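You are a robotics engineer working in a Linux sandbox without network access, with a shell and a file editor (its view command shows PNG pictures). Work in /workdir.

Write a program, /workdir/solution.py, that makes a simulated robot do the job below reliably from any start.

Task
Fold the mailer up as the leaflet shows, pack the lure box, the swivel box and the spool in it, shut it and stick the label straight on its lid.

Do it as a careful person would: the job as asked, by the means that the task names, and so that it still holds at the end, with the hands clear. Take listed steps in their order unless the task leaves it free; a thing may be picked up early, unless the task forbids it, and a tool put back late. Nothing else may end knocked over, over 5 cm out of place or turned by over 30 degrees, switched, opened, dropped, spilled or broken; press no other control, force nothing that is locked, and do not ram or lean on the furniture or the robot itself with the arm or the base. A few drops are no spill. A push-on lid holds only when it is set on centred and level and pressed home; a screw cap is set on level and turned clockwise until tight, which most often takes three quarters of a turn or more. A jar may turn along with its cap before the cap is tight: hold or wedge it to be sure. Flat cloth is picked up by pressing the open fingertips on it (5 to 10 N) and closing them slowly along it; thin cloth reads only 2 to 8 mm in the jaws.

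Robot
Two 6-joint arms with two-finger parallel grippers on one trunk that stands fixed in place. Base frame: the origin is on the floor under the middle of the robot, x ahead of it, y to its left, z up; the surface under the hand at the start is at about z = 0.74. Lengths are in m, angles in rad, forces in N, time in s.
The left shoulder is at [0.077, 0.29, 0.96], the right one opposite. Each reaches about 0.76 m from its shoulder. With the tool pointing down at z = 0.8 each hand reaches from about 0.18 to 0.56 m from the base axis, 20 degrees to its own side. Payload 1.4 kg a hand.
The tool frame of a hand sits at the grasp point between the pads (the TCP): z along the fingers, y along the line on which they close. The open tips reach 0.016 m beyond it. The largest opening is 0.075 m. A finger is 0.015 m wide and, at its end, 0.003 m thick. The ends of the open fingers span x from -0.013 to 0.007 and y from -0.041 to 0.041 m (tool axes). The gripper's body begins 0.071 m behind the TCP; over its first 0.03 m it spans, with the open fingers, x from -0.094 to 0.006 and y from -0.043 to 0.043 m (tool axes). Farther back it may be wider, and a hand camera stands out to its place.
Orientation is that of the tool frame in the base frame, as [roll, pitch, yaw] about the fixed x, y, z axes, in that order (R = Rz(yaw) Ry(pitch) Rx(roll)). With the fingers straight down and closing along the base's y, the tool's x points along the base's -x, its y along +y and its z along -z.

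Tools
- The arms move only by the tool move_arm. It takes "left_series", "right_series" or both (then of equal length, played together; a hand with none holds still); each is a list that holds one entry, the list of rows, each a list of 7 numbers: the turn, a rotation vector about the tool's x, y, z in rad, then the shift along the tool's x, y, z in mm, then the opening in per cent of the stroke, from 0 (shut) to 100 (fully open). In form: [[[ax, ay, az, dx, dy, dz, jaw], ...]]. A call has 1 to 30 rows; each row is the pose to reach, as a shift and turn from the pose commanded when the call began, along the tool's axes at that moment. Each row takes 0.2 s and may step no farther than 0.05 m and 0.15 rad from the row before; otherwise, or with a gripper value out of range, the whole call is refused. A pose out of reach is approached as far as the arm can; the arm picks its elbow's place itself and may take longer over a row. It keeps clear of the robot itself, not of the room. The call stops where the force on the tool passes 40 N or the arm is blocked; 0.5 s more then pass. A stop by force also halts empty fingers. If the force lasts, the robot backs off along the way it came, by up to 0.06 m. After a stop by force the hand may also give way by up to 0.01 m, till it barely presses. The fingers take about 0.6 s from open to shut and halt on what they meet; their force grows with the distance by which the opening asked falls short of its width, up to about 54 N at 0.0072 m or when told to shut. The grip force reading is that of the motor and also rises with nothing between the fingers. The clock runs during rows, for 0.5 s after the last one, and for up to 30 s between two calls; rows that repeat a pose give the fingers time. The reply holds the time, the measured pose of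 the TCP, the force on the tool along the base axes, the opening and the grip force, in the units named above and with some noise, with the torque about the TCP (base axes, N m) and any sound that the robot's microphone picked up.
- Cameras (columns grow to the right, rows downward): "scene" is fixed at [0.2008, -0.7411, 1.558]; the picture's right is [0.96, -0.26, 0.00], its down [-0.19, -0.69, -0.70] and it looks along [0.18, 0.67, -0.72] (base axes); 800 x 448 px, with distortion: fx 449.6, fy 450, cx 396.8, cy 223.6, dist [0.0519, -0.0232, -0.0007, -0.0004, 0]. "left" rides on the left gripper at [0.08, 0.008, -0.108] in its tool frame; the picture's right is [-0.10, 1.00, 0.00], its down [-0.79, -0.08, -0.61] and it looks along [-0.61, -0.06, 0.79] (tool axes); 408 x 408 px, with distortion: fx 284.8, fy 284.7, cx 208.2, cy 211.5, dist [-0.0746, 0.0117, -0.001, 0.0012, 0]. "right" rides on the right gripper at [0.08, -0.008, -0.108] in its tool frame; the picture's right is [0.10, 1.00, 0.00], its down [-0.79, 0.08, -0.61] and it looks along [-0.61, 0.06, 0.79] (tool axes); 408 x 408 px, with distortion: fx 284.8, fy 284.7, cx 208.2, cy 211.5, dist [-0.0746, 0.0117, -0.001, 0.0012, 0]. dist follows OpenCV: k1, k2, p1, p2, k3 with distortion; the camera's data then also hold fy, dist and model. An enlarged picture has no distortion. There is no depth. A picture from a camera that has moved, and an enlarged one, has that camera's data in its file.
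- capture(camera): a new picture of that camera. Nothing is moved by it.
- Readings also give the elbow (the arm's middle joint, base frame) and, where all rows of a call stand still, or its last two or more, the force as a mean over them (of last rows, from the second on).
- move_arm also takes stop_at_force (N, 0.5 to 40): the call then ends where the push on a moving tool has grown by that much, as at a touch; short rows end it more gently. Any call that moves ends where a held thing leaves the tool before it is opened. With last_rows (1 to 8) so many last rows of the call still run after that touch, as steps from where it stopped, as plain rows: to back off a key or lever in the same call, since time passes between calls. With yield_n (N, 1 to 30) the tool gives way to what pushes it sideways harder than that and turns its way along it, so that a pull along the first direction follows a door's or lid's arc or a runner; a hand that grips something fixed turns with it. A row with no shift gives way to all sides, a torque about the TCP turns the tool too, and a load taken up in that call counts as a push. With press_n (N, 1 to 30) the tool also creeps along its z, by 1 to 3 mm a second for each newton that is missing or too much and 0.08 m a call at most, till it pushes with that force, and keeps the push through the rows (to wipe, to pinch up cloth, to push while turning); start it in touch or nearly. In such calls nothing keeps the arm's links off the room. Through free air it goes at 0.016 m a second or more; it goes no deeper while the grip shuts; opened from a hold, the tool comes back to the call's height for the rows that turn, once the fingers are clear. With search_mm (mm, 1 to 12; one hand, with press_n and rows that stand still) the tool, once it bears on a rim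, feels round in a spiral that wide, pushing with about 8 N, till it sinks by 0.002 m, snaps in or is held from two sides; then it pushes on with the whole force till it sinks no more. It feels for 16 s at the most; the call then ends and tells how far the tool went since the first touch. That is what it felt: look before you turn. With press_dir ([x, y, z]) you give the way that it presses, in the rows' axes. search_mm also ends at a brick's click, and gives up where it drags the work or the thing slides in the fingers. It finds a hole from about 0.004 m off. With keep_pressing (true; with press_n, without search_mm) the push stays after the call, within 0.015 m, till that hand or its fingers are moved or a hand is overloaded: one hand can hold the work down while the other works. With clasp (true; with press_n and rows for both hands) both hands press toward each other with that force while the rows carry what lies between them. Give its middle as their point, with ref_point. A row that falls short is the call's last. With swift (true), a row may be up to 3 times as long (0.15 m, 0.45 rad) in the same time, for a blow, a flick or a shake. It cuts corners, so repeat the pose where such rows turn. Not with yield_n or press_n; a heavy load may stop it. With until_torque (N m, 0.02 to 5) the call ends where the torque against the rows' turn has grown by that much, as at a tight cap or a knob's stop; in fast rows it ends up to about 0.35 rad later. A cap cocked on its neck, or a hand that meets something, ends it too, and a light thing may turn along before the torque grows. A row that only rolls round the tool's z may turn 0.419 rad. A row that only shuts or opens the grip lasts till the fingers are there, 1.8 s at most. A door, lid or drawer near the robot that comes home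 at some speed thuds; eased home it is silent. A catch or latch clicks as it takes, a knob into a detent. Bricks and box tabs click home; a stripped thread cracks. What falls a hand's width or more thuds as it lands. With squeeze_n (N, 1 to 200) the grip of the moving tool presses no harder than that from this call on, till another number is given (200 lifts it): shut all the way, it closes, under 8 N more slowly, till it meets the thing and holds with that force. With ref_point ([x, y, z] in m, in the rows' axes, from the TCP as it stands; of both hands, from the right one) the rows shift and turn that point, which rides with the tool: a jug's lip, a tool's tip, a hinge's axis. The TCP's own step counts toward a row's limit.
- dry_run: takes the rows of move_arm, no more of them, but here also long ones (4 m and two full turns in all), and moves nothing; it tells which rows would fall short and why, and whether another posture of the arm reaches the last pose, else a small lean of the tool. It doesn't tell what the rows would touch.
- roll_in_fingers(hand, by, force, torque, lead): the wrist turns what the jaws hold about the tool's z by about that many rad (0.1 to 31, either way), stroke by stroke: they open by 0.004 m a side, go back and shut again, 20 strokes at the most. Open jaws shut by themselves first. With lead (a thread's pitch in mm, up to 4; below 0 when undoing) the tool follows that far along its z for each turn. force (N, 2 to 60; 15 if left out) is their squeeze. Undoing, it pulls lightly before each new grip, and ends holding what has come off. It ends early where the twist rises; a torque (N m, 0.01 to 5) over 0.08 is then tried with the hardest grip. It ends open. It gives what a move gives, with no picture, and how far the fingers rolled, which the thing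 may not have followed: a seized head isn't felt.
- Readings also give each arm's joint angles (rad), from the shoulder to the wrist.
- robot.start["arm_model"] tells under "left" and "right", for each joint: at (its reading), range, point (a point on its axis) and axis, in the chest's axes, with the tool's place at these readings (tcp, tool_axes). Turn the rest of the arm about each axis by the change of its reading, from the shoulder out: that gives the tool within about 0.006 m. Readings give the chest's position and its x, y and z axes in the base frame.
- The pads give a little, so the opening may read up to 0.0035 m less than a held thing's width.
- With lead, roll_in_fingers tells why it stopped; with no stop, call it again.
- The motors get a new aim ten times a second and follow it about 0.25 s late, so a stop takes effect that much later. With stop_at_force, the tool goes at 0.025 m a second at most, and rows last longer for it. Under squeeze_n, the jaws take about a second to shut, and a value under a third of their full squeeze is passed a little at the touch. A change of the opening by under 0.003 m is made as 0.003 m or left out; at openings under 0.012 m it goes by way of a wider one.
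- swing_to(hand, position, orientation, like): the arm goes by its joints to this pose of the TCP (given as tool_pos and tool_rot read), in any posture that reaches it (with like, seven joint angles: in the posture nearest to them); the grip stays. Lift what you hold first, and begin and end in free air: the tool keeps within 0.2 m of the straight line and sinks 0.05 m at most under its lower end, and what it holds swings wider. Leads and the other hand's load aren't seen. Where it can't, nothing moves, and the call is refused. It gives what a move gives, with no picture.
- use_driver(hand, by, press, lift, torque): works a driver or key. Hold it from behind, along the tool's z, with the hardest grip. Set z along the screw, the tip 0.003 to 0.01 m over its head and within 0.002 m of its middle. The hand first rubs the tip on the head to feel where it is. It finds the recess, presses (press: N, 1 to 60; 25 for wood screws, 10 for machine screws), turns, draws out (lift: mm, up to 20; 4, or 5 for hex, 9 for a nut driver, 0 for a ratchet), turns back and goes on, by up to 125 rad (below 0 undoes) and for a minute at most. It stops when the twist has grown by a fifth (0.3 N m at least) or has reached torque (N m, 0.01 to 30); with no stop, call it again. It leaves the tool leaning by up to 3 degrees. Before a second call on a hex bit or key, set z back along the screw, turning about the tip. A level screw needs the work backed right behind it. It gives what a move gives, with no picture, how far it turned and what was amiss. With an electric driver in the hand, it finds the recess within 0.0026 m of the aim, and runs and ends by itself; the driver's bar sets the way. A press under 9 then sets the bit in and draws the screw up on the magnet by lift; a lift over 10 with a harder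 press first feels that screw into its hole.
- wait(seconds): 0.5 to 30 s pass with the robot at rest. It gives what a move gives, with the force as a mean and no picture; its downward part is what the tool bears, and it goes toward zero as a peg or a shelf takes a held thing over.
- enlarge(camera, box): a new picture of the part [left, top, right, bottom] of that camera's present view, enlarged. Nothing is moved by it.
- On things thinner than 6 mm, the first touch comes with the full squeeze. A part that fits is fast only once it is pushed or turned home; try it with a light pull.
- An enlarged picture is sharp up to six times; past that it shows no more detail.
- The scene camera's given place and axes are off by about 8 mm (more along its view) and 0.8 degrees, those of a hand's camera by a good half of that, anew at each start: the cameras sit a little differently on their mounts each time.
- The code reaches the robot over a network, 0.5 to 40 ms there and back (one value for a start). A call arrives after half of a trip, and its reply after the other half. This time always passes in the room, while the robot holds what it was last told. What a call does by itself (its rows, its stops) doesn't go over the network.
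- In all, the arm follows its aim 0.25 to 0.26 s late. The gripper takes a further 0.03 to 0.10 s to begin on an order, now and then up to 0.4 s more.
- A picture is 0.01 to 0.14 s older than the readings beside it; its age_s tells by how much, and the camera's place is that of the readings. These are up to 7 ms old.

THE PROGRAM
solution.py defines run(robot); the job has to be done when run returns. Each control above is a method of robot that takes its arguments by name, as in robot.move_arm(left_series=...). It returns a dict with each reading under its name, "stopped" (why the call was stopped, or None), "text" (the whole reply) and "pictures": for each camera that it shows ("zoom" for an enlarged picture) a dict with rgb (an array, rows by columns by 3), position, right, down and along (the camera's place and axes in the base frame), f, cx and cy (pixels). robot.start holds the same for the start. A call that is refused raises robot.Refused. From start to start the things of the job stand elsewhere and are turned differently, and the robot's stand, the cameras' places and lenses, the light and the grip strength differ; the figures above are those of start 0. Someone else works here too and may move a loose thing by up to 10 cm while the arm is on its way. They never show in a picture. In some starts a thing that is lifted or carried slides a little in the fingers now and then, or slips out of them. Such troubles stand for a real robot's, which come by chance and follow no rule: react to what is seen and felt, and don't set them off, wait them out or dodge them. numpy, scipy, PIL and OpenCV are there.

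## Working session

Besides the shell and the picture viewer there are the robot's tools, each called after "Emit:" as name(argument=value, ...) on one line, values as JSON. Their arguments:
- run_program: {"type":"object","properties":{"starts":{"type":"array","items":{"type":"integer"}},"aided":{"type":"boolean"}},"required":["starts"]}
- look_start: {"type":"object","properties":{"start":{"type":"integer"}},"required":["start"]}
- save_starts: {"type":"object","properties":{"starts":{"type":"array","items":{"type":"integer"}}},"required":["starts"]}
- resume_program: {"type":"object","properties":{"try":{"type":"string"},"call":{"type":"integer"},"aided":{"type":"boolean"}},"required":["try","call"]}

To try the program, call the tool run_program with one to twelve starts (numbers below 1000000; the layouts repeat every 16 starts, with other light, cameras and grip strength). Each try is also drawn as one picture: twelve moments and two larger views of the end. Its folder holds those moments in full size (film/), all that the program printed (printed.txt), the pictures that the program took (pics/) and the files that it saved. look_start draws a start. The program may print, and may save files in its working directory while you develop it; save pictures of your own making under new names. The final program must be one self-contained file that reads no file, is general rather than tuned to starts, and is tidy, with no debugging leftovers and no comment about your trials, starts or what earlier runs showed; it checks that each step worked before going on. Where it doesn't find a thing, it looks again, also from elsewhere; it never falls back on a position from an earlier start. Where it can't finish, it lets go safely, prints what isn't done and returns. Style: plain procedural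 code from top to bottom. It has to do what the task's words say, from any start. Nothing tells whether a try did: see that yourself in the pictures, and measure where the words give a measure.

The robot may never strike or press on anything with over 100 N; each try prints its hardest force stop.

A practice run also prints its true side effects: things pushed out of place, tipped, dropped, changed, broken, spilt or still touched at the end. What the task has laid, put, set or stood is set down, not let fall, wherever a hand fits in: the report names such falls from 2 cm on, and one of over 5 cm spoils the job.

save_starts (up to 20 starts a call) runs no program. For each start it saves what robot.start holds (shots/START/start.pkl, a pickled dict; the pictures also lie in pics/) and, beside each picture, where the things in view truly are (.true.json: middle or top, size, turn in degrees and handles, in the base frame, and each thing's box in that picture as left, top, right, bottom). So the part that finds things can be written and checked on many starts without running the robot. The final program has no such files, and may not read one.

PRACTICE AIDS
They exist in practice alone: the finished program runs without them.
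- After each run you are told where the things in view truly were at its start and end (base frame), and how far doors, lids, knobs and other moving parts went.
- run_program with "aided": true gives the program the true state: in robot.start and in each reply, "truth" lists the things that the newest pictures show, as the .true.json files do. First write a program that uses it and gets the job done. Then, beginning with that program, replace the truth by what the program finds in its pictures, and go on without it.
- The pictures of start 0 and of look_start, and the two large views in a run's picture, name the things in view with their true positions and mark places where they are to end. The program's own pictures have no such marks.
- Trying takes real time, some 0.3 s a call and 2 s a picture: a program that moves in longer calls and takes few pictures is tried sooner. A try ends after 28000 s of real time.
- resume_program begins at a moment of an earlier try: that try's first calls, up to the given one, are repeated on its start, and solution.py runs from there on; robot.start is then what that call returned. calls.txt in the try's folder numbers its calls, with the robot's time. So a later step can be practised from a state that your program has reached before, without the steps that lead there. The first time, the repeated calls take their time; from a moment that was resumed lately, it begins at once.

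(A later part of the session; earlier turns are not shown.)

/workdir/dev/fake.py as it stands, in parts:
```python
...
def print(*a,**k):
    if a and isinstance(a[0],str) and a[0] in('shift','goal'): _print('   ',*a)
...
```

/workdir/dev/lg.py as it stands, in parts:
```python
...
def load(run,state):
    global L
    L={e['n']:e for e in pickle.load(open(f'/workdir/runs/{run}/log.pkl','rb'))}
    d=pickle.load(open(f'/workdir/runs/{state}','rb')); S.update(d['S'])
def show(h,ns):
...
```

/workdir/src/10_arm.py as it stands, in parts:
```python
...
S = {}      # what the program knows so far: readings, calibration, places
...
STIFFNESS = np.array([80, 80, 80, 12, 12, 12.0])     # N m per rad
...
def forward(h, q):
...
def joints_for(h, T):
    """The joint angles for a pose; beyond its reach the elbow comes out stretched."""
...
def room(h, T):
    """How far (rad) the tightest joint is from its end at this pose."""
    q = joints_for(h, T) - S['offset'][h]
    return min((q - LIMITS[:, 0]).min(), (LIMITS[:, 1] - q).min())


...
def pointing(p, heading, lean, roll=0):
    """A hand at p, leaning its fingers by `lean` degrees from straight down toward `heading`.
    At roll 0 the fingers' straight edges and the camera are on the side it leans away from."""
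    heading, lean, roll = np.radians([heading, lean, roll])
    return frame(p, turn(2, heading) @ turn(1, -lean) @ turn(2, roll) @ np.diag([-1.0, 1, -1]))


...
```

```bash
cd /workdir && for k in 2 7 12 3; do echo "#### $k"; cut -c1-200 runs/071_start$k/out.txt; done
```

```text
#### 2
cal [1.  1.3 0.9 0.7 0.6 0.4 0.7 0.8 0.2 0.6 1.  0.8 0.5] [469.5 -21.8 -79.4]
== cal 43 71
goal [451.  92.] -94.0 0.37287874851604175 0.5720000000000012
  pick spool (34, 0, 0) felt -0.6195914481188458 width 0.0528
  [60] look r 0.98 M(469,-21,-79) err(1,1,-0.0) 
== cleared 60 106
  touch [1.  1.2] [array([-6.2, -1.4, -0.7]), array([9. , 1. , 1.5])]
  [69] look r 0.98 M(454,42,-88) err(1,-0,0.1) 
  touch [0.5 2. ] [array([ 0.3,  3.7, -0.1]), array([ 30.5, -12. ,  -1. ])]
  [78] look r 0.98 M(455,42,-87) err(2,-1,-0.1) 
  touch [0.5 2. ] [array([ 0.7,  3.3, -0.1]), array([ 31.3, -11.2,  -1. ])]
  [87] look r 0.98 M(455,42,-87) err(1,-1,-0.1) 
  touch [0.7 1.9] [array([ 2.1,  3.3, -0.3]), array([ 31.5, -12.1,  -0.9])]
  [96] look r 0.98 M(455,41,-87) err(1,-1,-0.1) 
  touch [0.6 1.5] [array([-1.5,  3.9, -0.1]), array([ 32.6, -14. ,  -0.7])]
  [105] look r 0.98 M(454,41,-87) err(1,0,-0.1) 
  touch [0.6 1.8] [array([ 1.9,  2.5, -0.2]), array([ 32.7, -12.6,  -0.7])]
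  [114] look r 0.98 M(453,40,-87) err(1,0,0.4) 
  touch [0.7 1.9] [array([ 0.9,  2.3, -1.1]), array([ 32.2, -12. ,  -0.7])]
  [123] look r 0.98 M(453,40,-87) err(1,0,0.4) 
FAILED ready the blank did not slide into place ['ready:1871', 'make_ready:1214', 'slide_to:1172', 'need:863']
[125] fail: M(452,38,742,y-87,t0) 
#### 7
cal [1.4 0.8 0.3 0.3 0.7 0.5 0.3 0.5 0.3 0.6 0.3 0.4 0.4 0.4 0.9 1.2 0.7 0.5 0.5] [532.3 -35.1  93.8]
== cal 51 84
goal [457.  79.] -92.0 0.21712378403311527 0.5320000000000011
  pick swivel box (34, 0, 0) felt 0.12401387890304427 width 0.0411
  pick spool (34, 0, 0) felt 0.5047195565663953 width 0.0525
  pick lure box (22, 0, 0) felt -1.4917977869135468 width 0.0348
  [96] look r 0.99 M(531,-33,94) err(-2,-1,-0.0) 
== cleared 96 169
  touch [2.7 1.4] [array([ 0.1, -2.2,  1.3]), array([-4.8,  0.1,  3.1])]
  [106] look r 0.97 M(412,-13,-180) err(-1,1,-0.5) 
  touch [2.7 1.3] [array([-0. ,  0.5, -1.1]), array([8.6, 0.1, 2.9])]
  [116] look r 0.96 M(445,54,-112) err(3,3,0.1) 
  touch [1.  1.4] [array([4.4, 3.1, 0.6]), array([17.4, -7.3,  1.9])]
  [125] look r 0.96 M(455,64,-106) err(1,2,0.2) 
  touch [1.1 1.6] [array([5.3, 2.3, 0.7]), array([ 28.3, -10.5,  -0.9])]
  [134] look r 0.94 M(460,67,-105) err(1,1,0.1) 
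  touch [1.  1.9] [array([5.3, 7. , 0.8]), array([26.6, -8.3, -1.2])]
  [143] look r 0.97 M(460,67,-105) err(1,2,-0.5) 
  touch [0.9 2. ] [array([10.1,  5.4,  1.1]), array([16. , -2.4,  0.6])]
  [152] look r 0.96 M(465,72,-104) err(1,1,-0.3) 
  touch [0.9 2.1] [array([10.9,  4.1,  1. ]), array([10.9, -5.1,  0.3])]
  [161] look r 0.98 M(459,77,-102) err(0,2,-0.5) 
FAILED ready the blank did not slide into place ['ready:1871', 'make_ready:1214', 'slide_to:1172', 'need:863']
[163] fail: M(468,67,742,y-103,t0) 
#### 12
cal [0.7 0.5 3.  0.3 0.8 2.  1.  1.  0.7 0.5 0.7 0.5 0.7 0.9 0.5 0.6 0.5] [ 423.   -14.6 -122.3]
== cal 46 81
goal [457.  76.] -94.0 0.2732451739262417 0.6120000000000012
  pick swivel box (34, 0, 0) felt -2.1358369076048778 width 0.0412
  pick spool (34, 0, 0) felt -1.749447943691691 width 0.0
  pick spool (34, 0, 0) felt -2.1466519147299534 width 0.0524
  pick lure box (22, 0, 0) felt -3.9539692675659666 width 0.0349
  [102] look r 0.97 M(423,-12,-122) err(2,1,-0.1) 
== cleared 102 183
  touch [0.1 0.9] [array([-4.2,  2.2, -1.2]), array([5.3, 4.7, 3.3])]
  [111] look r 0.98 M(470,49,-108) err(1,-0,-0.4) 
  touch [-0.4  1.8] [array([ 0.5,  0.5, -0.8]), array([3.8, 3.8, 2.5])]
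  [120] look r 0.97 M(462,64,-101) err(0,-1,-0.1) 
  touch [-0.6  2.1] [array([ 6. ,  1.6, -0.8]), array([20.4, -6.7, -1. ])]
  [129] look r 0.96 M(461,67,-102) err(1,-1,-0.1) 
  touch [-0.6  2.1] [array([ 7. ,  0.2, -0.7]), array([18.1, -7.6, -1.1])]
  [138] look r 0.98 M(460,68,-102) err(1,-1,0.2) 
  touch [-0.6  2.3] [array([ 7.7, -0. , -0.6]), array([21.8, -7.6, -1.3])]
  [147] look r 0.97 M(460,68,-102) err(1,-1,0.2) 
  touch [-0.8  2. ] [array([ 7.9,  1.2, -0.5]), array([22.9, -7.3, -1. ])]
  [156] look r 0.97 M(460,69,-103) err(1,-1,0.2) 
  touch [-0.9  1.9] [array([ 7.2,  2.3, -0.5]), array([24. , -6.9, -1. ])]
  [165] look r 0.97 M(460,69,-103) err(1,-0,0.2) 
FAILED ready the blank did not slide into place ['ready:1871', 'make_ready:1214', 'slide_to:1172', 'need:863']
[167] fail: M(456,73,741,y-101,t0) 
#### 3
cal [1.1 1.6 0.5 0.4 1.2 1.3 0.3 0.4 1.1 0.4 0.6 0.9 1.  0.8 0.6 0.6 0.6 0.7 0.4 0.3] [523.9 -41.  138.9]
== cal 51 80
goal [414.  60.] -100.0 0.32587925359977615 0.5640000000000012
  pick swivel box (34, 0, 0) felt -1.1552865960120462 width 0.0409
  ! 59 stopped in row 3 (left hand): the held thing left the tool; the commanded pose is now the measured one []
FAILED ready a move was cut short ['ready:1871', 'make_ready:1210', 'clear_table:1082', 'set_aside:1063', 'go:867', 'need:863']
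[62] fail: M(520,-37,741,y140,t0) 
```

```bash
cd /workdir && cat dev/lg.py dev/off.py dev/fake.py; cat dev/chk.py; nproc; ls runs/071_start1 | head -80
```

```text
import pickle,sys
exec(open('/workdir/dev/chk.py').read())
def load(run,state):
    global L
    L={e['n']:e for e in pickle.load(open(f'/workdir/runs/{run}/log.pkl','rb'))}
    d=pickle.load(open(f'/workdir/runs/{state}','rb')); S.update(d['S'])
def show(h,ns):
    for n in ns:
        e=L[n]; M=S['box']
        if h+'_tool_pos' in e['r']:
            S['reply']=e['r']; print(n,e['name'],'at',(inv(M)@hand(h))[:3,3]*1000,'aim',(inv(M)@e['aim'][h])[:3,3]*1000,'w',e['r'][h+'_grip_width'],'F',M[:3,:3].T@e['r'][h+'_contact_force'],end=' ')
        else: print(n,e['name'],end=' ')
        T={t['name']:t for t in e['r'].get('truth',[])}
        print((put(inv(M),T['mailer']['centre'])*1000,T['mailer']['yaw']) if 'mailer' in T else '',' '.join(f"{v}={T['mailer '+k]['now']:.0f}" for k,v in SHORT.items() if 'mailer '+k in T and abs(T['mailer '+k]['now'])>1.5))
import pickle,sys,os,warnings
warnings.simplefilter('ignore')
exec(open('/workdir/dev/chk.py').read())
RUNS={k:f'066_start{k}' for k in (1,2,3,5,7,8,11,12)}; RUNS.update({k:f'067_start{k}' for k in (4,6,9,10,13,14,15)})
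class Tr: pass
def use(k):
    d=pickle.load(open(f'/workdir/runs/{RUNS[k]}/state_cal.pkl','rb')); S.clear(); S.update(d['S']); S['robot']=Tr(); S['robot'].truth=d['truth']
    C=S['box']@inv(true_box())
    return {n:C@flat(*t['centre'][:2],np.radians(t.get('yaw',0))) for n,t in d['truth'].items() if n in ('lure box','swivel box','spool','label','label feeder')}
# kinematic dry run of the later stages on saved layouts
exec(open('/workdir/dev/off.py').read())
import inspect,collections
REC=collections.OrderedDict()
def where():
    st=[f.function for f in inspect.stack(0)[2:] if f.function not in ('go','move','follow','travel','play','grip','both','<listcomp>','<module>','body','dryrun','need')]
    return st[0] if st else '?'
def play(paths,jaw=None,push=None,**o):
    w=where(); cur=dict(S['aim'])
    n=max(len(p) for p in paths.values())
    for h,p in paths.items():
        j=np.ravel((jaw or {}).get(h,S['jaw'][h])); 
        for i,T in enumerate(p):
            q=joints_for(h,T)-S['offset'][h]; m=np.degrees(np.minimum(q-LIMITS[:,0],LIMITS[:,1]-q))
            O=paths[OTHER[h]][min(i,len(paths[OTHER[h]])-1)] if OTHER[h] in paths else S['aim'][OTHER[h]]
            X=hand_points(T,j[min(i,len(j)-1)]); 
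            but=tuple(n for n in S['place'] if n=='open mailer' or (n in ITEMS and w in('pick','carry_in','set_aside')) or (n=='feeder' and w=='take_label'))
            r=REC.setdefault((w,h[0]),dict(room=(99,0),ap=999,cl=999,z=999,rows=0))
            r['room']=min(r['room'],(round(m.min()),int(m.argmin())+1)); r['ap']=min(r['ap'],round(1000*apart_(h,T,O))); r['cl']=min(r['cl'],round(1000*clearance(X,but).min())); r['z']=min(r['z'],round(1000*(put(T,BODY)[:,2].min()-TABLE)))
        r['rows']+=len(p)+3
        if os.environ.get('V') and w in os.environ['V'].split(','):
            T=p[-1]; X=hand_points(T,j[-1]); c=clearance(X,but); q=joints_for(h,T)-S['offset'][h]; O=S['aim'][OTHER[h]]
            aps=[round(1000*apart_(h,P,O)) for P in p]; rm=[round(np.degrees(room(h,P))) for P in p]; cl=[round(1000*clearance(hand_points(P,j[-1]),but).min()) for P in p]
            if min(aps)<5 or min(rm)<4 or min(cl)<3: _print('  ',w,h[0],inspect.stack(0)[2].function,inspect.stack(0)[3].function,'tip',(T[:3,3]*1000).round(),'q',np.degrees(q).round(),'ap',min(aps),aps[-1],np.argmin(aps),len(p),'room',min(rm),rm[-1],'cl',min(cl),cl[-1],(X[c.argmin()]*1000).round())
        S['jaw'][h]=j[-1]
    for h,p in paths.items(): S['aim'][h]=p[-1]
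    return True
def reachable(h,p): return True
def hand(h): return S['aim'][h]
class Reply(dict):
    def __getitem__(s,k):
        if k=='text': return 'click'
        if k.endswith('width'): return S.get('w',0.0085)
        return 0
def see(*a,**k): pass
snap2=mark=see
_print=print
def print(*a,**k):
    if a and isinstance(a[0],str) and a[0] in('shift','goal'): _print('   ',*a)
def picture(h): return dict(camera=h)
def fit_mailer(pic,free,doubt):
    for n in free: S['angles'].setdefault(n,0)
    if 'back' in free and S['angles']['back']<80: S['angles']['back']=34 if S['tipped'] else 25
    return True
def find_best(pics,name,z=0): return S['place'].get(name) if name in ITEMS else (S['place']['feeder'] if z==FEEDER_TOP else S['box']@LABEL_SPOT)
def is_packed(name):
    heading = np.degrees(yaw_of(S['box'])); view('left', put(S['box'], [0, -0.01, 0.02]), heading + np.array([15, 30, 45]), (10, 18, 26), 0.37, 0.55); return True
_pick=pick
def pick(name,f):
    S['w']=SIZES[name][1]/1000; r=_pick(name,f); S['w']=0.0085; return r
_tl=take_label
def dryrun(k):
    global find_best
    REC.clear(); tr=use(k); S.update(held={},pinch={},angles={},tipped=False); S.setdefault('grey',{})
    fb=find_best; find_best=REAL; map_table(S['overview']); find_best=fb
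    S['reply']=Reply()
    for n in ITEMS: S['place'].setdefault(n,tr.get(n))
    if 'feeder' not in S['place']:
        L=tr['label']; L=flat(*L[:2,3],yaw_of(L),FEEDER_TOP); S['place']['feeder']=L if L[0,1]>0 else L@frame(R=turn(2,np.pi))
    g=globals(); mt=g['map_table']; g['map_table']=lambda o:None
    try:
        make_ready(None); fold_up()
        for n in ITEMS: pack(n)
        fold_wings(); shut_lid(); S['w']=0.0002; stick_label()
        for h in HANDS: travel(h,parked(h))
    except Failed as e: _print('FAILED',e)
    g['map_table']=mt
    _print(k,'rows',sum(r['rows'] for r in REC.values()),'; '.join(f"{w}.{h} "+' '.join(f'{a}={r[a]}' for a,bad in (('room',r['room'][0]<4),('ap',r['ap']<5),('cl',r['cl']<3),('z',r['z']<8)) if bad) for (w,h),r in REC.items() if r['room'][0]<4 or r['ap']<5 or r['cl']<3 or r['z']<8))
src=open('/workdir/src/35_things.py').read(); ns={}
exec(src[src.index('def find_best'):src.index('def map_table')].replace('def find_best','def REAL'))
for k in map(int,sys.argv[1:]): dryrun(k)
# offline clearance tool: exec after src files
import glob
for f_ in sorted(glob.glob('/workdir/src/[1-8]*.py')): exec(open(f_).read())
exec(open('/workdir/dev/dbg.py').read())
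from scipy.spatial import ConvexHull
S['offset']={h:np.zeros(6) for h in HANDS}
S['box']=flat(0.42,0.02,-np.pi/2)
def rect(x0,x1,y0,y1): return [(x0,y0),(x1,y0),(x1,y1),(x0,y1)]
POLY={'floor':rect(-93.2,93.2,-47.5,47.5),'front':rect(-89.8,89.8,-120.5,-47.5),'back':rect(-89.8,89.8,47.5,120.5),'lid':rect(-82,82,120.5,212.4),
 'tuck':[(-77.4,212.4),(77.4,212.4),(77.4,262),(60,280),(-60,280),(-77.4,262)]}
ear=[(89.8,51),(133.2,53),(133.2,102.5),(108.6,117.3),(89.8,118.7)]
for s in (-1,1):
    for n,p in (('back ear',ear),('front ear',[(x,-y) for x,y in ear]),('outer',rect(93.2,166.4,-49,49)),('top',rect(166.4,173.1,-44.7,44.7)),('inner',[(173.1,-44.7),(244.2,-41.7),(244.2,41.7),(173.1,44.7)]),
      ('wing',[(82,122),(92.1,124.6),(113.9,133.3),(138.2,153.7),(146,163),(146,183.5),(82,206.3)])): POLY[(n,s)]=[(s*x,y) for x,y in p]
def _pts(p):
    p=np.array(p,float); e=[a+(b-a)*t for a,b in zip(p,np.roll(p,-1,0)) for t in np.arange(0,1,2/np.linalg.norm(b-a))]
    g=np.mgrid[p[:,0].min():p[:,0].max():4,p[:,1].min():p[:,1].max():4].reshape(2,-1).T; E=ConvexHull(p).equations
    return np.c_[(q:=np.vstack([e,g[(g@E[:,:2].T+E[:,2]).max(1)<0]])),np.full(len(q),1.5)]/1000
PTS={k:_pts(p) for k,p in POLY.items()}
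def box_(x0,x1,y0,y1,z0,z1): return [(x,y,z) for x in(x0,x1) for y in(y0,y1) for z in(z0,z1)]
def parts(jaw):
    w=jaw*.375; P={}
    for s in(-1,1):
        P['f%+d'%s]=[(x,s*(w+t),z) for z,x0,th in((0,-6,2.5),(-29,-39,6.5)) for x in(x0,6) for t in(0,th)]
        P['F%+d'%s]=[(x,s*(w+t),z) for z,x0,th in((-29,-39,6.5),(-76,-94,22),(-87,-94,22)) for x in(x0,6) for t in(0,th)]
    P['body']=box_(-96,7,-44,44,-126,-87); P['motor']=box_(-80,-8,-36,36,-215,-126); P['cam']=box_(58,103,-25,25,-150,-112); P['brk']=box_(0,70,-18,18,-145,-122)
    return {k:np.array(v)/1000 for k,v in P.items()}
_E={}
def eqs(jaw):
    j=round(jaw)
    if j not in _E: _E[j]={k:(v,np.unique(ConvexHull(v).equations.round(6),axis=0)) for k,v in parts(j).items()}
    return _E[j]
def nm(k): return k if isinstance(k,str) else k[0].replace(' ','_')+'%+d'%k[1]
def gaps(T,jaw,ang,lim=8,M=None):
    M=S['box'] if M is None else M; out={}
    for k,p in PTS.items():
        q=put(inv(T)@M@panel(k,ang),p)
        d={n:(q@E[:,:3].T+E[:,3]).max(1).min()*1000-1.5 for n,(v,E) in eqs(jaw).items()}; n=min(d,key=d.get)
        if d[n]<lim: out[nm(k)]=f'{n}:{d[n]:.0f}'
    return out
def check(h,T,jaw,ang,tag='',lim=8,other=None,M=None):
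    q=joints_for(h,T); m=np.minimum(q-LIMITS[:,0],LIMITS[:,1]-q); V={k:put(T,v[0]) for k,v in eqs(jaw).items()}
    hi=np.vstack([v for k,v in V.items() if k[0]!='f']); al=np.vstack(list(V.values())); mid=al[np.abs(al[:,1])<0.42]
    s=f'{tag} {h[0]} room {np.degrees(m.min()):.0f}(j{m.argmin()+1}) z{(hi[:,2].min()-TABLE)*1000:.0f} x{mid[:,0].min()*1000 if len(mid) else 999:.0f}'
    if other is not None: s+=' apart %.0f'%(apart_(h,T,other)*1000)
    print(s,' '.join(f'{k}={v}' for k,v in gaps(T,jaw,ang,lim,M).items()))
SPH=[(np.array(w),g) for w,g in [([[0.0, -50.1, 16.1, 22.0, 170.0], [0.0, 133.2, -31.2, 81.8, 50.0], [0.0, 190.4, 41.4, 82.9, 15.9], [0.0, 258.8, 2.4, 58.9, 42.9], [1.0, -4.2, -8.6, -6.3, 42.4], [1.0, 40.1, 1.8, 14.1, 40.9], [1.0, 78.9, -1.2, 81.2, 27.9], [2.0, -8.4, -21.7, 47.3, 12.9], [2.0, 31.7, 73.7, 2.8, 0.4], [3.0, -41.0, 55.4, -95.4, 10.8], [3.0, -72.7, -19.3, -87.5, 31.6], [3.0, 81.8, 24.9, -141.5, 26.2], [3.0, -82.6, 35.4, -107.2, 17.3], [3.0, -19.2, 3.3, -75.7, 31.9], [3.0, -13.0, -25.6, -14.3, 30.2]], 0.04454690396200822), ([[0.0, -38.1, 11.2, 23.7, 163.2], [0.0, 145.5, -34.3, 82.8, 44.5], [0.0, 186.5, 29.8, 85.6, 21.7], [0.0, 246.1, -18.2, 54.4, 35.5], [1.0, 36.1, 14.9, 2.6, 29.0], [1.0, 109.6, -17.3, -6.0, 13.2], [1.0, 36.4, -5.3, 37.4, 35.3], [2.0, 3.9, -1.9, 78.2, 29.3], [2.0, 38.6, 64.6, 15.5, -4.7], [3.0, -83.3, 35.0, -106.8, 17.4], [3.0, -80.5, -17.5, -93.3, 23.5], [3.0, 94.3, 20.0, -143.2, 20.7], [3.0, -47.2, -14.7, -64.4, 33.9], [3.0, -23.2, 14.2, -87.7, 29.8], [3.0, 11.8, -27.2, -1.9, 23.6]], 0.04193580981540673)]]
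def links(h,T):
    q=joints_for(h,T); s=SIDE[h]; R=turn(2,-s*q[0]); p=np.array([0.06,0.3*s,0.96])+R@[0.02,0,0]; out=[]
    for a,l in ((q[1],[0,0,0.264]),(q[2]-np.pi/2,[0.245,0,0.06]),(q[3],[0.074,0,0])):
        R=R@turn(1,a); out.append(frame(p,R)); p=p+R@l
    return np.array(out[1:]+[frame(p,R@turn(2,s*(q[4]-np.pi/2))),T])
def apart_(h,A,B,why=False):
    La,Lb=links(h,A),links(OTHER[h],B); r=[]
    for w,g in SPH:
        own=w[:,0].astype(int); f=lambda L:np.einsum('kij,kj->ki',L[own,:3,:3],w[:,1:4]/1000)+L[own,:3,3]
        d=np.linalg.norm(f(La)[:,None]-f(Lb)[None],axis=2)-(w[:,4,None]+w[:,4])/1000+g*((own[:,None]==3)&(own==3)); r.append((d.min(),np.unravel_index(d.argmin(),d.shape)))
    return [(round(d*1000),int(i),int(j)) for d,(i,j) in r] if why else min(d for d,_ in r)
def ordered(h,T,F):
    q=joints_for(h,T); return forward(h,q+sag(h,q,np.array(F,float)))
PLACES=((0.41,0.05),(0.46,-0.03),(0.46,0.06))
def search(h,tips,states,others=(),jaw=0,ignore=(),heads=range(0,360,15),leans=(0,10,20,30,40,50,58),rolls=range(-180,180,30),top=6,push=18):
    """states: list of (angles, move of the blank); others: poses of other hand in mailer frame"""
    out=[]; B=S['box']; S['box']=np.eye(4); Ms=[flat(x,y,-np.pi/2) for x,y in PLACES]
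    V0=np.vstack([v[0] for k,v in eqs(jaw).items() if k[0]!='f'])
    for p in tips:
      for hd in heads:
        for lean in leans:
          for roll in rolls:
            T=at(h,p,hd,lean,roll); V=put(T,V0)
            if V[:,2].min()<0.012 or put(Ms[0],V)[:,0].min()<0.19: continue
            r=np.degrees(min(room(h,M@T) for M in Ms))
            if r<8: continue
            a=min([apart_(h,ordered(h,M@T,[0,0,-push]),M@O)*1000 for O in others for M in Ms]+[99])
            if a<-5: continue
            g=min([float(v.split(':')[1]) for ang,M in states for k,v in gaps(T,jaw,ang,20,M).items() if k not in ignore]+[20])
            out.append((min(g,r*0.8,a),g,round(r),round(a),tuple(p),hd,lean,roll))
    S['box']=B
    for o in sorted(out,reverse=True)[:top]: print('  score %.0f gap %.0f room %d apart %d'%o[:4],*o[4:])
def trace(h,steps,other=None,ignore=(),lim=8,places=None):
    """steps() -> list of (tag,T,jaw,angles); other() -> pose"""
    rows={}
    for i,(x,y) in enumerate(places or PLACES):
        S['box']=flat(x,y,-np.pi/2)
        for tag,T,jaw,ang in steps():
            q=joints_for(h,T); m=np.degrees(np.minimum(q-LIMITS[:,0],LIMITS[:,1]-q)); r=rows.setdefault(tag,dict(room=(99,0),apart=99,x=999))
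            r['room']=min(r['room'],(round(m.min()),int(m.argmin())+1)); V={k:put(T,v[0]) for k,v in eqs(jaw).items()}; r['x']=min(r['x'],round(np.vstack(list(V.values()))[:,0].min()*1000))
            if other: r['apart']=min(r['apart'],round(1000*apart_(h,T,other())))
            if i==0:
                r['z']=round((np.vstack([v for k,v in V.items() if k[0]!='f'])[:,2].min()-TABLE)*1000); r['g']=' '.join(f'{k}={v}' for k,v in gaps(T,jaw,ang,lim).items() if not k.startswith(tuple(ignore) or '#')); r['q']=np.degrees(q).round().astype(int)
                if other:
                    O=other(); P=np.vstack([a+(b-a)*t for v,_ in eqs(0).values() for a in v for b in v for t in (0,.25,.5)]); P=put(inv(T)@O,P)
                    d=min((P@E[:,:3].T+E[:,3]).max(1).min() for _,E in eqs(jaw).values())*1000
                    if d<25: r['g']+=' HAND:%.0f'%d
    for tag,r in rows.items(): print(f"{tag} room{r['room']} ap{r['apart']} x{r['x']} z{r['z']} q{r['q'][3:]} {r['g']}")
PLACES=((0.40,0.04),(0.45,0.04),(0.43,0.0))
2
calls.txt
film
film.png
log.pkl
look092.jpg
look092.pkl
look102.jpg
look102.pkl
look111.jpg
look111.pkl
look120.jpg
look120.pkl
look129.jpg
look129.pkl
look138.jpg
look138.pkl
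look147.jpg
look147.pkl
look156.jpg
look156.pkl
look168.jpg
look168.pkl
look177.jpg
look177.pkl
look186.jpg
look186.pkl
look197.jpg
look197.pkl
look212.jpg
look212.pkl
look222.jpg
look222.pkl
look237.jpg
look237.pkl
look246.jpg
look246.pkl
look255.jpg
look255.pkl
out.txt
pics
printed.txt
s256_fail.jpg
s257_fail.jpg
solution.py
state_H1.pkl
state_P.pkl
state_V.pkl
state_cal.pkl
state_cleared.pkl
state_ready.pkl
```

```bash
cd /workdir && cat > /tmp/a.py <<'E'
exec(open('/workdir/dev/lg.py').read())
load('071_start1','071_start1/state_H1.pkl')
print(np.degrees(S['offset']['left']))
show('left',range(222,230)); show('left',range(238,244))
for n in (224,225,226):
    print(n,np.degrees(joints_for('left',L[n]['aim']['left'])-S['offset']['left']),np.degrees(L[n]['order']['left']),np.degrees(np.delete(L[n]['r']['left_joint angles'],2)))
load('071_start0','071_start0/state_H1.pkl')
show('left',range(165,170))
load('071_start13','071_start13/state_H1.pkl')
show('left',range(189,194))
E
python3 /tmp/a.py
```

```text
[ 0.4  0.6  0.2 -1.6 -0.1  0.8]
222 capture (array([-3. , -3.7,  1. ]), -113.0) F=81 B=24 rfe=90 rbe=64
223 move_arm at [-164.5   74.    68.6] aim [-164.2   74.3   61.8] w 0.0 F [0.2 0.1 1.2] (array([-3. , -3.7,  1. ]), -113.0) F=81 rfe=90 rbe=64
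224 move_arm at [-145.9   64.3    0.4] aim [-154.9   99.8    6. ] w 0.0 F [-0.7  2.  -0.6] (array([-3. , -3.7,  1. ]), -113.0) F=81 rfe=90 rbe=64
225 move_arm at [-125.3   80.8    9.4] aim [-120.9   99.4    6. ] w 0.0 F [-1.9 -4.9  3.1] (array([-2.1, -3.3,  2. ]), -113.0) F=81 lbe=-2 rfe=90
226 move_arm at [-62.6  59.6  34.4] aim [-76.7  62.9  36.2] w 0.0 F [-0.8  7.7 -0.9] (array([-1.6, -2. ,  1. ]), -114.0) F=80 B=22 rfe=90
227 capture (array([-1.6, -2. ,  1. ]), -114.0) F=80 B=22 rfe=90
228 move_arm at [-117.7   61.4   31.6] aim [-115.6   60.7   30. ] w 0.0 F [ 1.8 -5.8  0.7] (array([-1.6, -2. ,  1. ]), -114.0) F=80 rfe=90
229 move_arm at [-157.3   49.7   72.3] aim [-156.7   47.8   71.7] w 0.0 F [ 1.7 -0.2 -2. ] (array([-1.6, -2. ,  1. ]), -114.0) F=80 rfe=90 rbe=64
238 move_arm at [-157.9   67.5   52.9] aim [-156.9   72.1   61.1] w 0.0 F [-0.5 -2.1 -1.1] (array([-0.1, -0.3,  1. ]), -115.0) F=80 lfe=90 rfe=90
239 move_arm at [-139.3   62.2    6.1] aim [-149.5  107.1    6. ] w 0.0 F [ 1.1 -3.2  1.3] (array([-0.1, -0.3,  1. ]), -115.0) F=80 lfe=90 rfe=90
240 move_arm at [-117.7   69.8    3.8] aim [-115.5  106.     6. ] w 0.0 F [-2.6 -4.6  2.4] (array([0.4, 1. , 2. ]), -115.0) F=80 lfe=90 lbe=-2 rfe=90
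241 move_arm at [-57.4  65.5  32.1] aim [-72.1  70.4  35.3] w 0.0 F [-1.5  7.7 -2. ] (array([-0.5,  0.6,  1. ]), -115.0) F=80 B=21 lfe=90 rfe=90
242 capture (array([-0.5,  0.6,  1. ]), -115.0) F=80 B=21 lfe=90 rfe=90
243 move_arm at [-111.9   71.3   31.1] aim [-111.    68.8   29.3] w 0.0 F [ 2.1 -6.4  0.6] (array([-0.5,  0.6,  1. ]), -115.0) F=80 B=21 lfe=90 rfe=90
224 [ 9.3 92.3 13.6 72.1 38.1  2.8] [ 9.7 93.8 12.6 71.3 37.   2.2] [ 9.2 89.2 21.6 66.8 37.9  3.1]
225 [12.6 92.5 13.6 67.7 38.4  8.2] [13.  93.9 12.6 67.  39.4  8.8] [11.8 89.5 18.3 64.7 39.   8. ]
226 [21.1 61.1 61.9 41.4 60.7 30.3] [22.6 59.6 62.8 40.1 60.3 31.3] [22.1 61.7 61.4 41.4 59.1 30.2]
165 move_arm at [-164.7   68.8   58.5] aim [-164.1   72.6   62. ] w 0.0 F [ 2.4 -4.8 -0.1] (array([-4. ,  2.6,  1. ]), -98.0) F=81 rfe=90 rbe=63
166 move_arm at [-153.5   94.8    5.9] aim [-154.2   94.6    6. ] w 0.0 F [ 3.2 -7.1  1.3] (array([-4. ,  2.6,  1. ]), -98.0) F=81 B=24 rfe=90 rbe=63
167 move_arm at [-122.8   94.     5.8] aim [-120.2   94.7    6. ] w 0.0 F [-3.6  5.3 -2.7] (array([-4. ,  2.6,  1. ]), -98.0) F=81 B=24 rfe=90 rbe=63
168 move_arm at [-64.7  55.3  37.5] aim [-75.6  58.9  36.3] w 0.0 F [-1.5  3.8 -0.4] (array([-4. ,  2.6,  1. ]), -98.0) F=81 B=26 lbe=131 rfe=90 rbe=63
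169 capture (array([-4. ,  2.6,  1. ]), -98.0) F=81 B=26 lbe=131 rfe=90 rbe=63
189 move_arm at [-165.7   67.9   56.8] aim [-165.1   71.3   62. ] w 0.0 F [ 2.6 -6.5  0. ] (array([-16.8,   2.3,   1. ]), -103.0) F=81 rfe=91 rbe=66
190 move_arm at [-151.7   89.7    4. ] aim [-154.8   93.1    6. ] w 0.0 F [-0.3 -2.8  1.4] (array([-16.8,   2.3,   1. ]), -103.0) F=81 rfe=91 rbe=66
191 move_arm at [-122.9   92.5    5. ] aim [-120.8   92.7    6. ] w 0.0 F [-4.3  7.1 -1.7] (array([-17.1,   3.2,   1. ]), -103.0) F=81 rfe=91 rbe=66
192 move_arm at [-63.2  56.1  36.4] aim [-76.8  59.5  36.8] w 0.0 F [-1.8  5.2 -0.9] (array([-17.1,   3.2,   1. ]), -103.0) F=81 B=27 lbe=134 rfe=91
193 capture (array([-17.1,   3.2,   1. ]), -103.0) F=81 B=27 lbe=134 rfe=91
```

View /workdir/runs/071_start1/film.png

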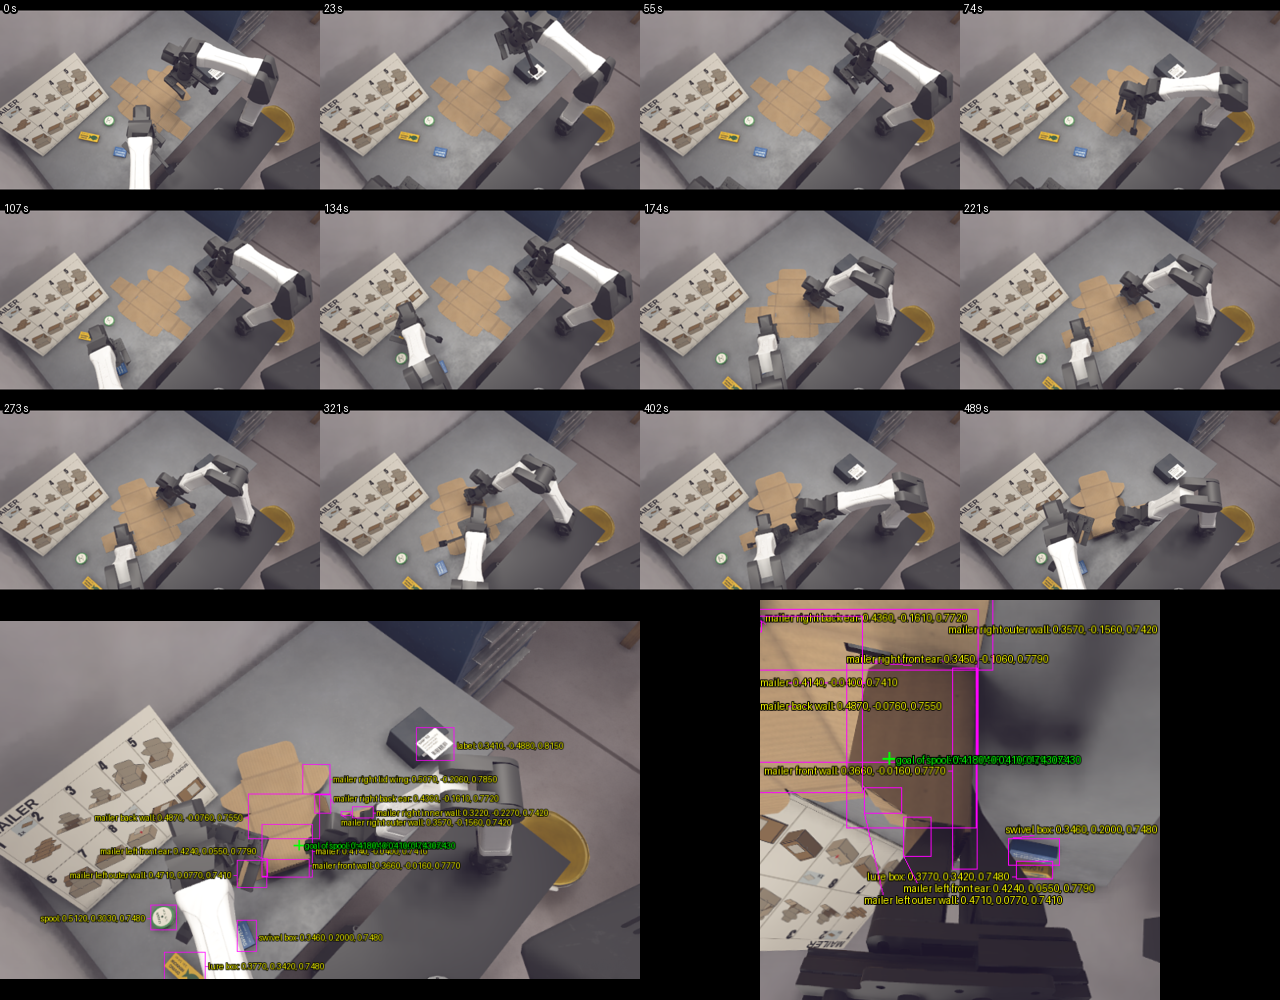

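```bash
cd /workdir && cat > /tmp/a.py <<'E'
exec(open('/workdir/dev/chk.py').read())
def comp(h,T):
    q=joints_for(h,T); tip=forward(h,q)[:3,3]
    J=np.array([(forward(h,q+1e-4*e)[:3,3]-tip)/1e-4 for e in np.eye(6)]).T
    return J@np.diag(1/STIFFNESS)@J.T*1000
for d in (0.22,0.3,0.4,0.48,0.52,0.56,0.6,0.64):
  for roll in (0,):
    out=[]
    for lean in (-20,-10,0,10,22,32,42):
        T=pointing([0.06+d,-0.3,0.741],0,lean,roll); C=comp('right',T)
        out.append(f"{lean}:r{np.degrees(room('right',T)):.0f} c{C[2,0]/C[2,2]:.2f},{C[2,1]/C[2,2]:.2f} k{C[0,0]:.1f},{C[2,2]:.1f}")
    print(d,' | '.join(out))
E
python3 /tmp/a.py; grep -n "lean\|pointing" dev/e18.py | head
```

```text
0.22 -20:r43 c-0.91,-0.00 k7.1,1.9 | -10:r49 c-0.74,-0.00 k8.1,1.2 | 0:r38 c0.24,-0.00 k8.8,0.8 | 10:r27 c1.89,-0.00 k9.1,0.7 | 22:r15 c2.47,-0.00 k8.9,1.1 | 32:r4 c2.12,-0.00 k8.3,1.7 | 42:r-5 c1.66,-0.00 k7.4,2.3
0.3 -20:r29 c-0.55,-0.00 k6.7,2.4 | -10:r43 c-0.29,-0.00 k7.7,1.7 | 0:r58 c0.40,-0.00 k8.5,1.4 | 10:r47 c1.31,-0.00 k8.8,1.3 | 22:r33 c1.81,-0.00 k8.7,1.7 | 32:r23 c1.71,-0.00 k8.2,2.3 | 42:r13 c1.46,-0.00 k7.4,3.0
0.4 -20:r1 c-0.29,-0.00 k5.7,3.4 | -10:r24 c-0.05,-0.00 k7.0,2.7 | 0:r42 c0.40,-0.00 k7.9,2.3 | 10:r59 c0.91,-0.00 k8.4,2.3 | 22:r60 c1.27,-0.00 k8.4,2.7 | 32:r47 c1.30,-0.00 k7.9,3.4 | 42:r37 c1.19,-0.00 k7.1,4.2
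0.48 -20:r-12 c-0.30,-0.00 k5.5,3.5 | -10:r-12 c-0.04,-0.00 k6.3,3.3 | 0:r12 c0.32,-0.00 k7.1,3.3 | 10:r42 c0.70,-0.00 k7.8,3.3 | 22:r64 c0.99,-0.00 k7.9,3.8 | 32:r70 c1.06,-0.00 k7.6,4.4 | 42:r58 c1.01,-0.00 k6.8,5.3
0.52 -20:r-12 c-0.30,-0.00 k5.5,3.5 | -10:r-12 c-0.04,-0.00 k6.3,3.3 | 0:r-12 c0.28,-0.00 k6.8,3.5 | 10:r16 c0.60,-0.00 k7.4,3.9 | 22:r48 c0.88,-0.00 k7.7,4.4 | 32:r66 c0.95,-0.00 k7.3,5.1 | 42:r70 c0.92,-0.00 k6.7,5.9
0.56 -20:r-12 c-0.29,-0.00 k5.5,3.5 | -10:r-12 c-0.04,-0.00 k6.3,3.3 | 0:r-12 c0.29,-0.00 k6.8,3.5 | 10:r-12 c0.54,-0.00 k7.0,4.1 | 22:r27 c0.77,-0.00 k7.3,5.0 | 32:r50 c0.86,-0.00 k7.1,5.7 | 42:r66 c0.85,-0.00 k6.5,6.6
0.6 -20:r-12 c-0.29,-0.00 k5.5,3.5 | -10:r-12 c-0.03,-0.00 k6.3,3.3 | 0:r-12 c0.29,-0.00 k6.8,3.5 | 10:r-12 c0.54,-0.00 k7.0,4.1 | 22:r-12 c0.66,-0.00 k6.7,5.5 | 32:r30 c0.77,-0.00 k6.7,6.4 | 42:r51 c0.77,-0.00 k6.2,7.4
0.64 -20:r-12 c-0.29,-0.00 k5.5,3.5 | -10:r-12 c-0.03,-0.00 k6.3,3.3 | 0:r-12 c0.30,-0.00 k6.9,3.5 | 10:r-12 c0.55,-0.00 k7.0,4.1 | 22:r-12 c0.67,-0.00 k6.7,5.5 | 32:r-12 c0.66,-0.00 k6.1,7.1 | 42:r30 c0.70,-0.00 k5.9,8.2
2:    return pointing([p[0],p[1],TABLE+z],np.degrees(np.arctan2(p[1]-0.3*SIDE[h],p[0]-0.06)),22)
21:        for mode,lean,N,d in (('in',10,1.5,2),('in',10,3,2),('in',10,5,2),('in',10,3,5),('in',2,3,2),('in',-5,3,2),('in',20,3,2),('in',30,3,2),('out',10,3,2),('out',18,3,2),('out',30,3,2)):
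24:            L=lambda x,z:at([x,-25,z],0,lean,90,off)
30:            print(mode,lean,N,d,w0,w1,f1,'->',where('left',off),force('left'),'EDGE %.1f'%e)
```

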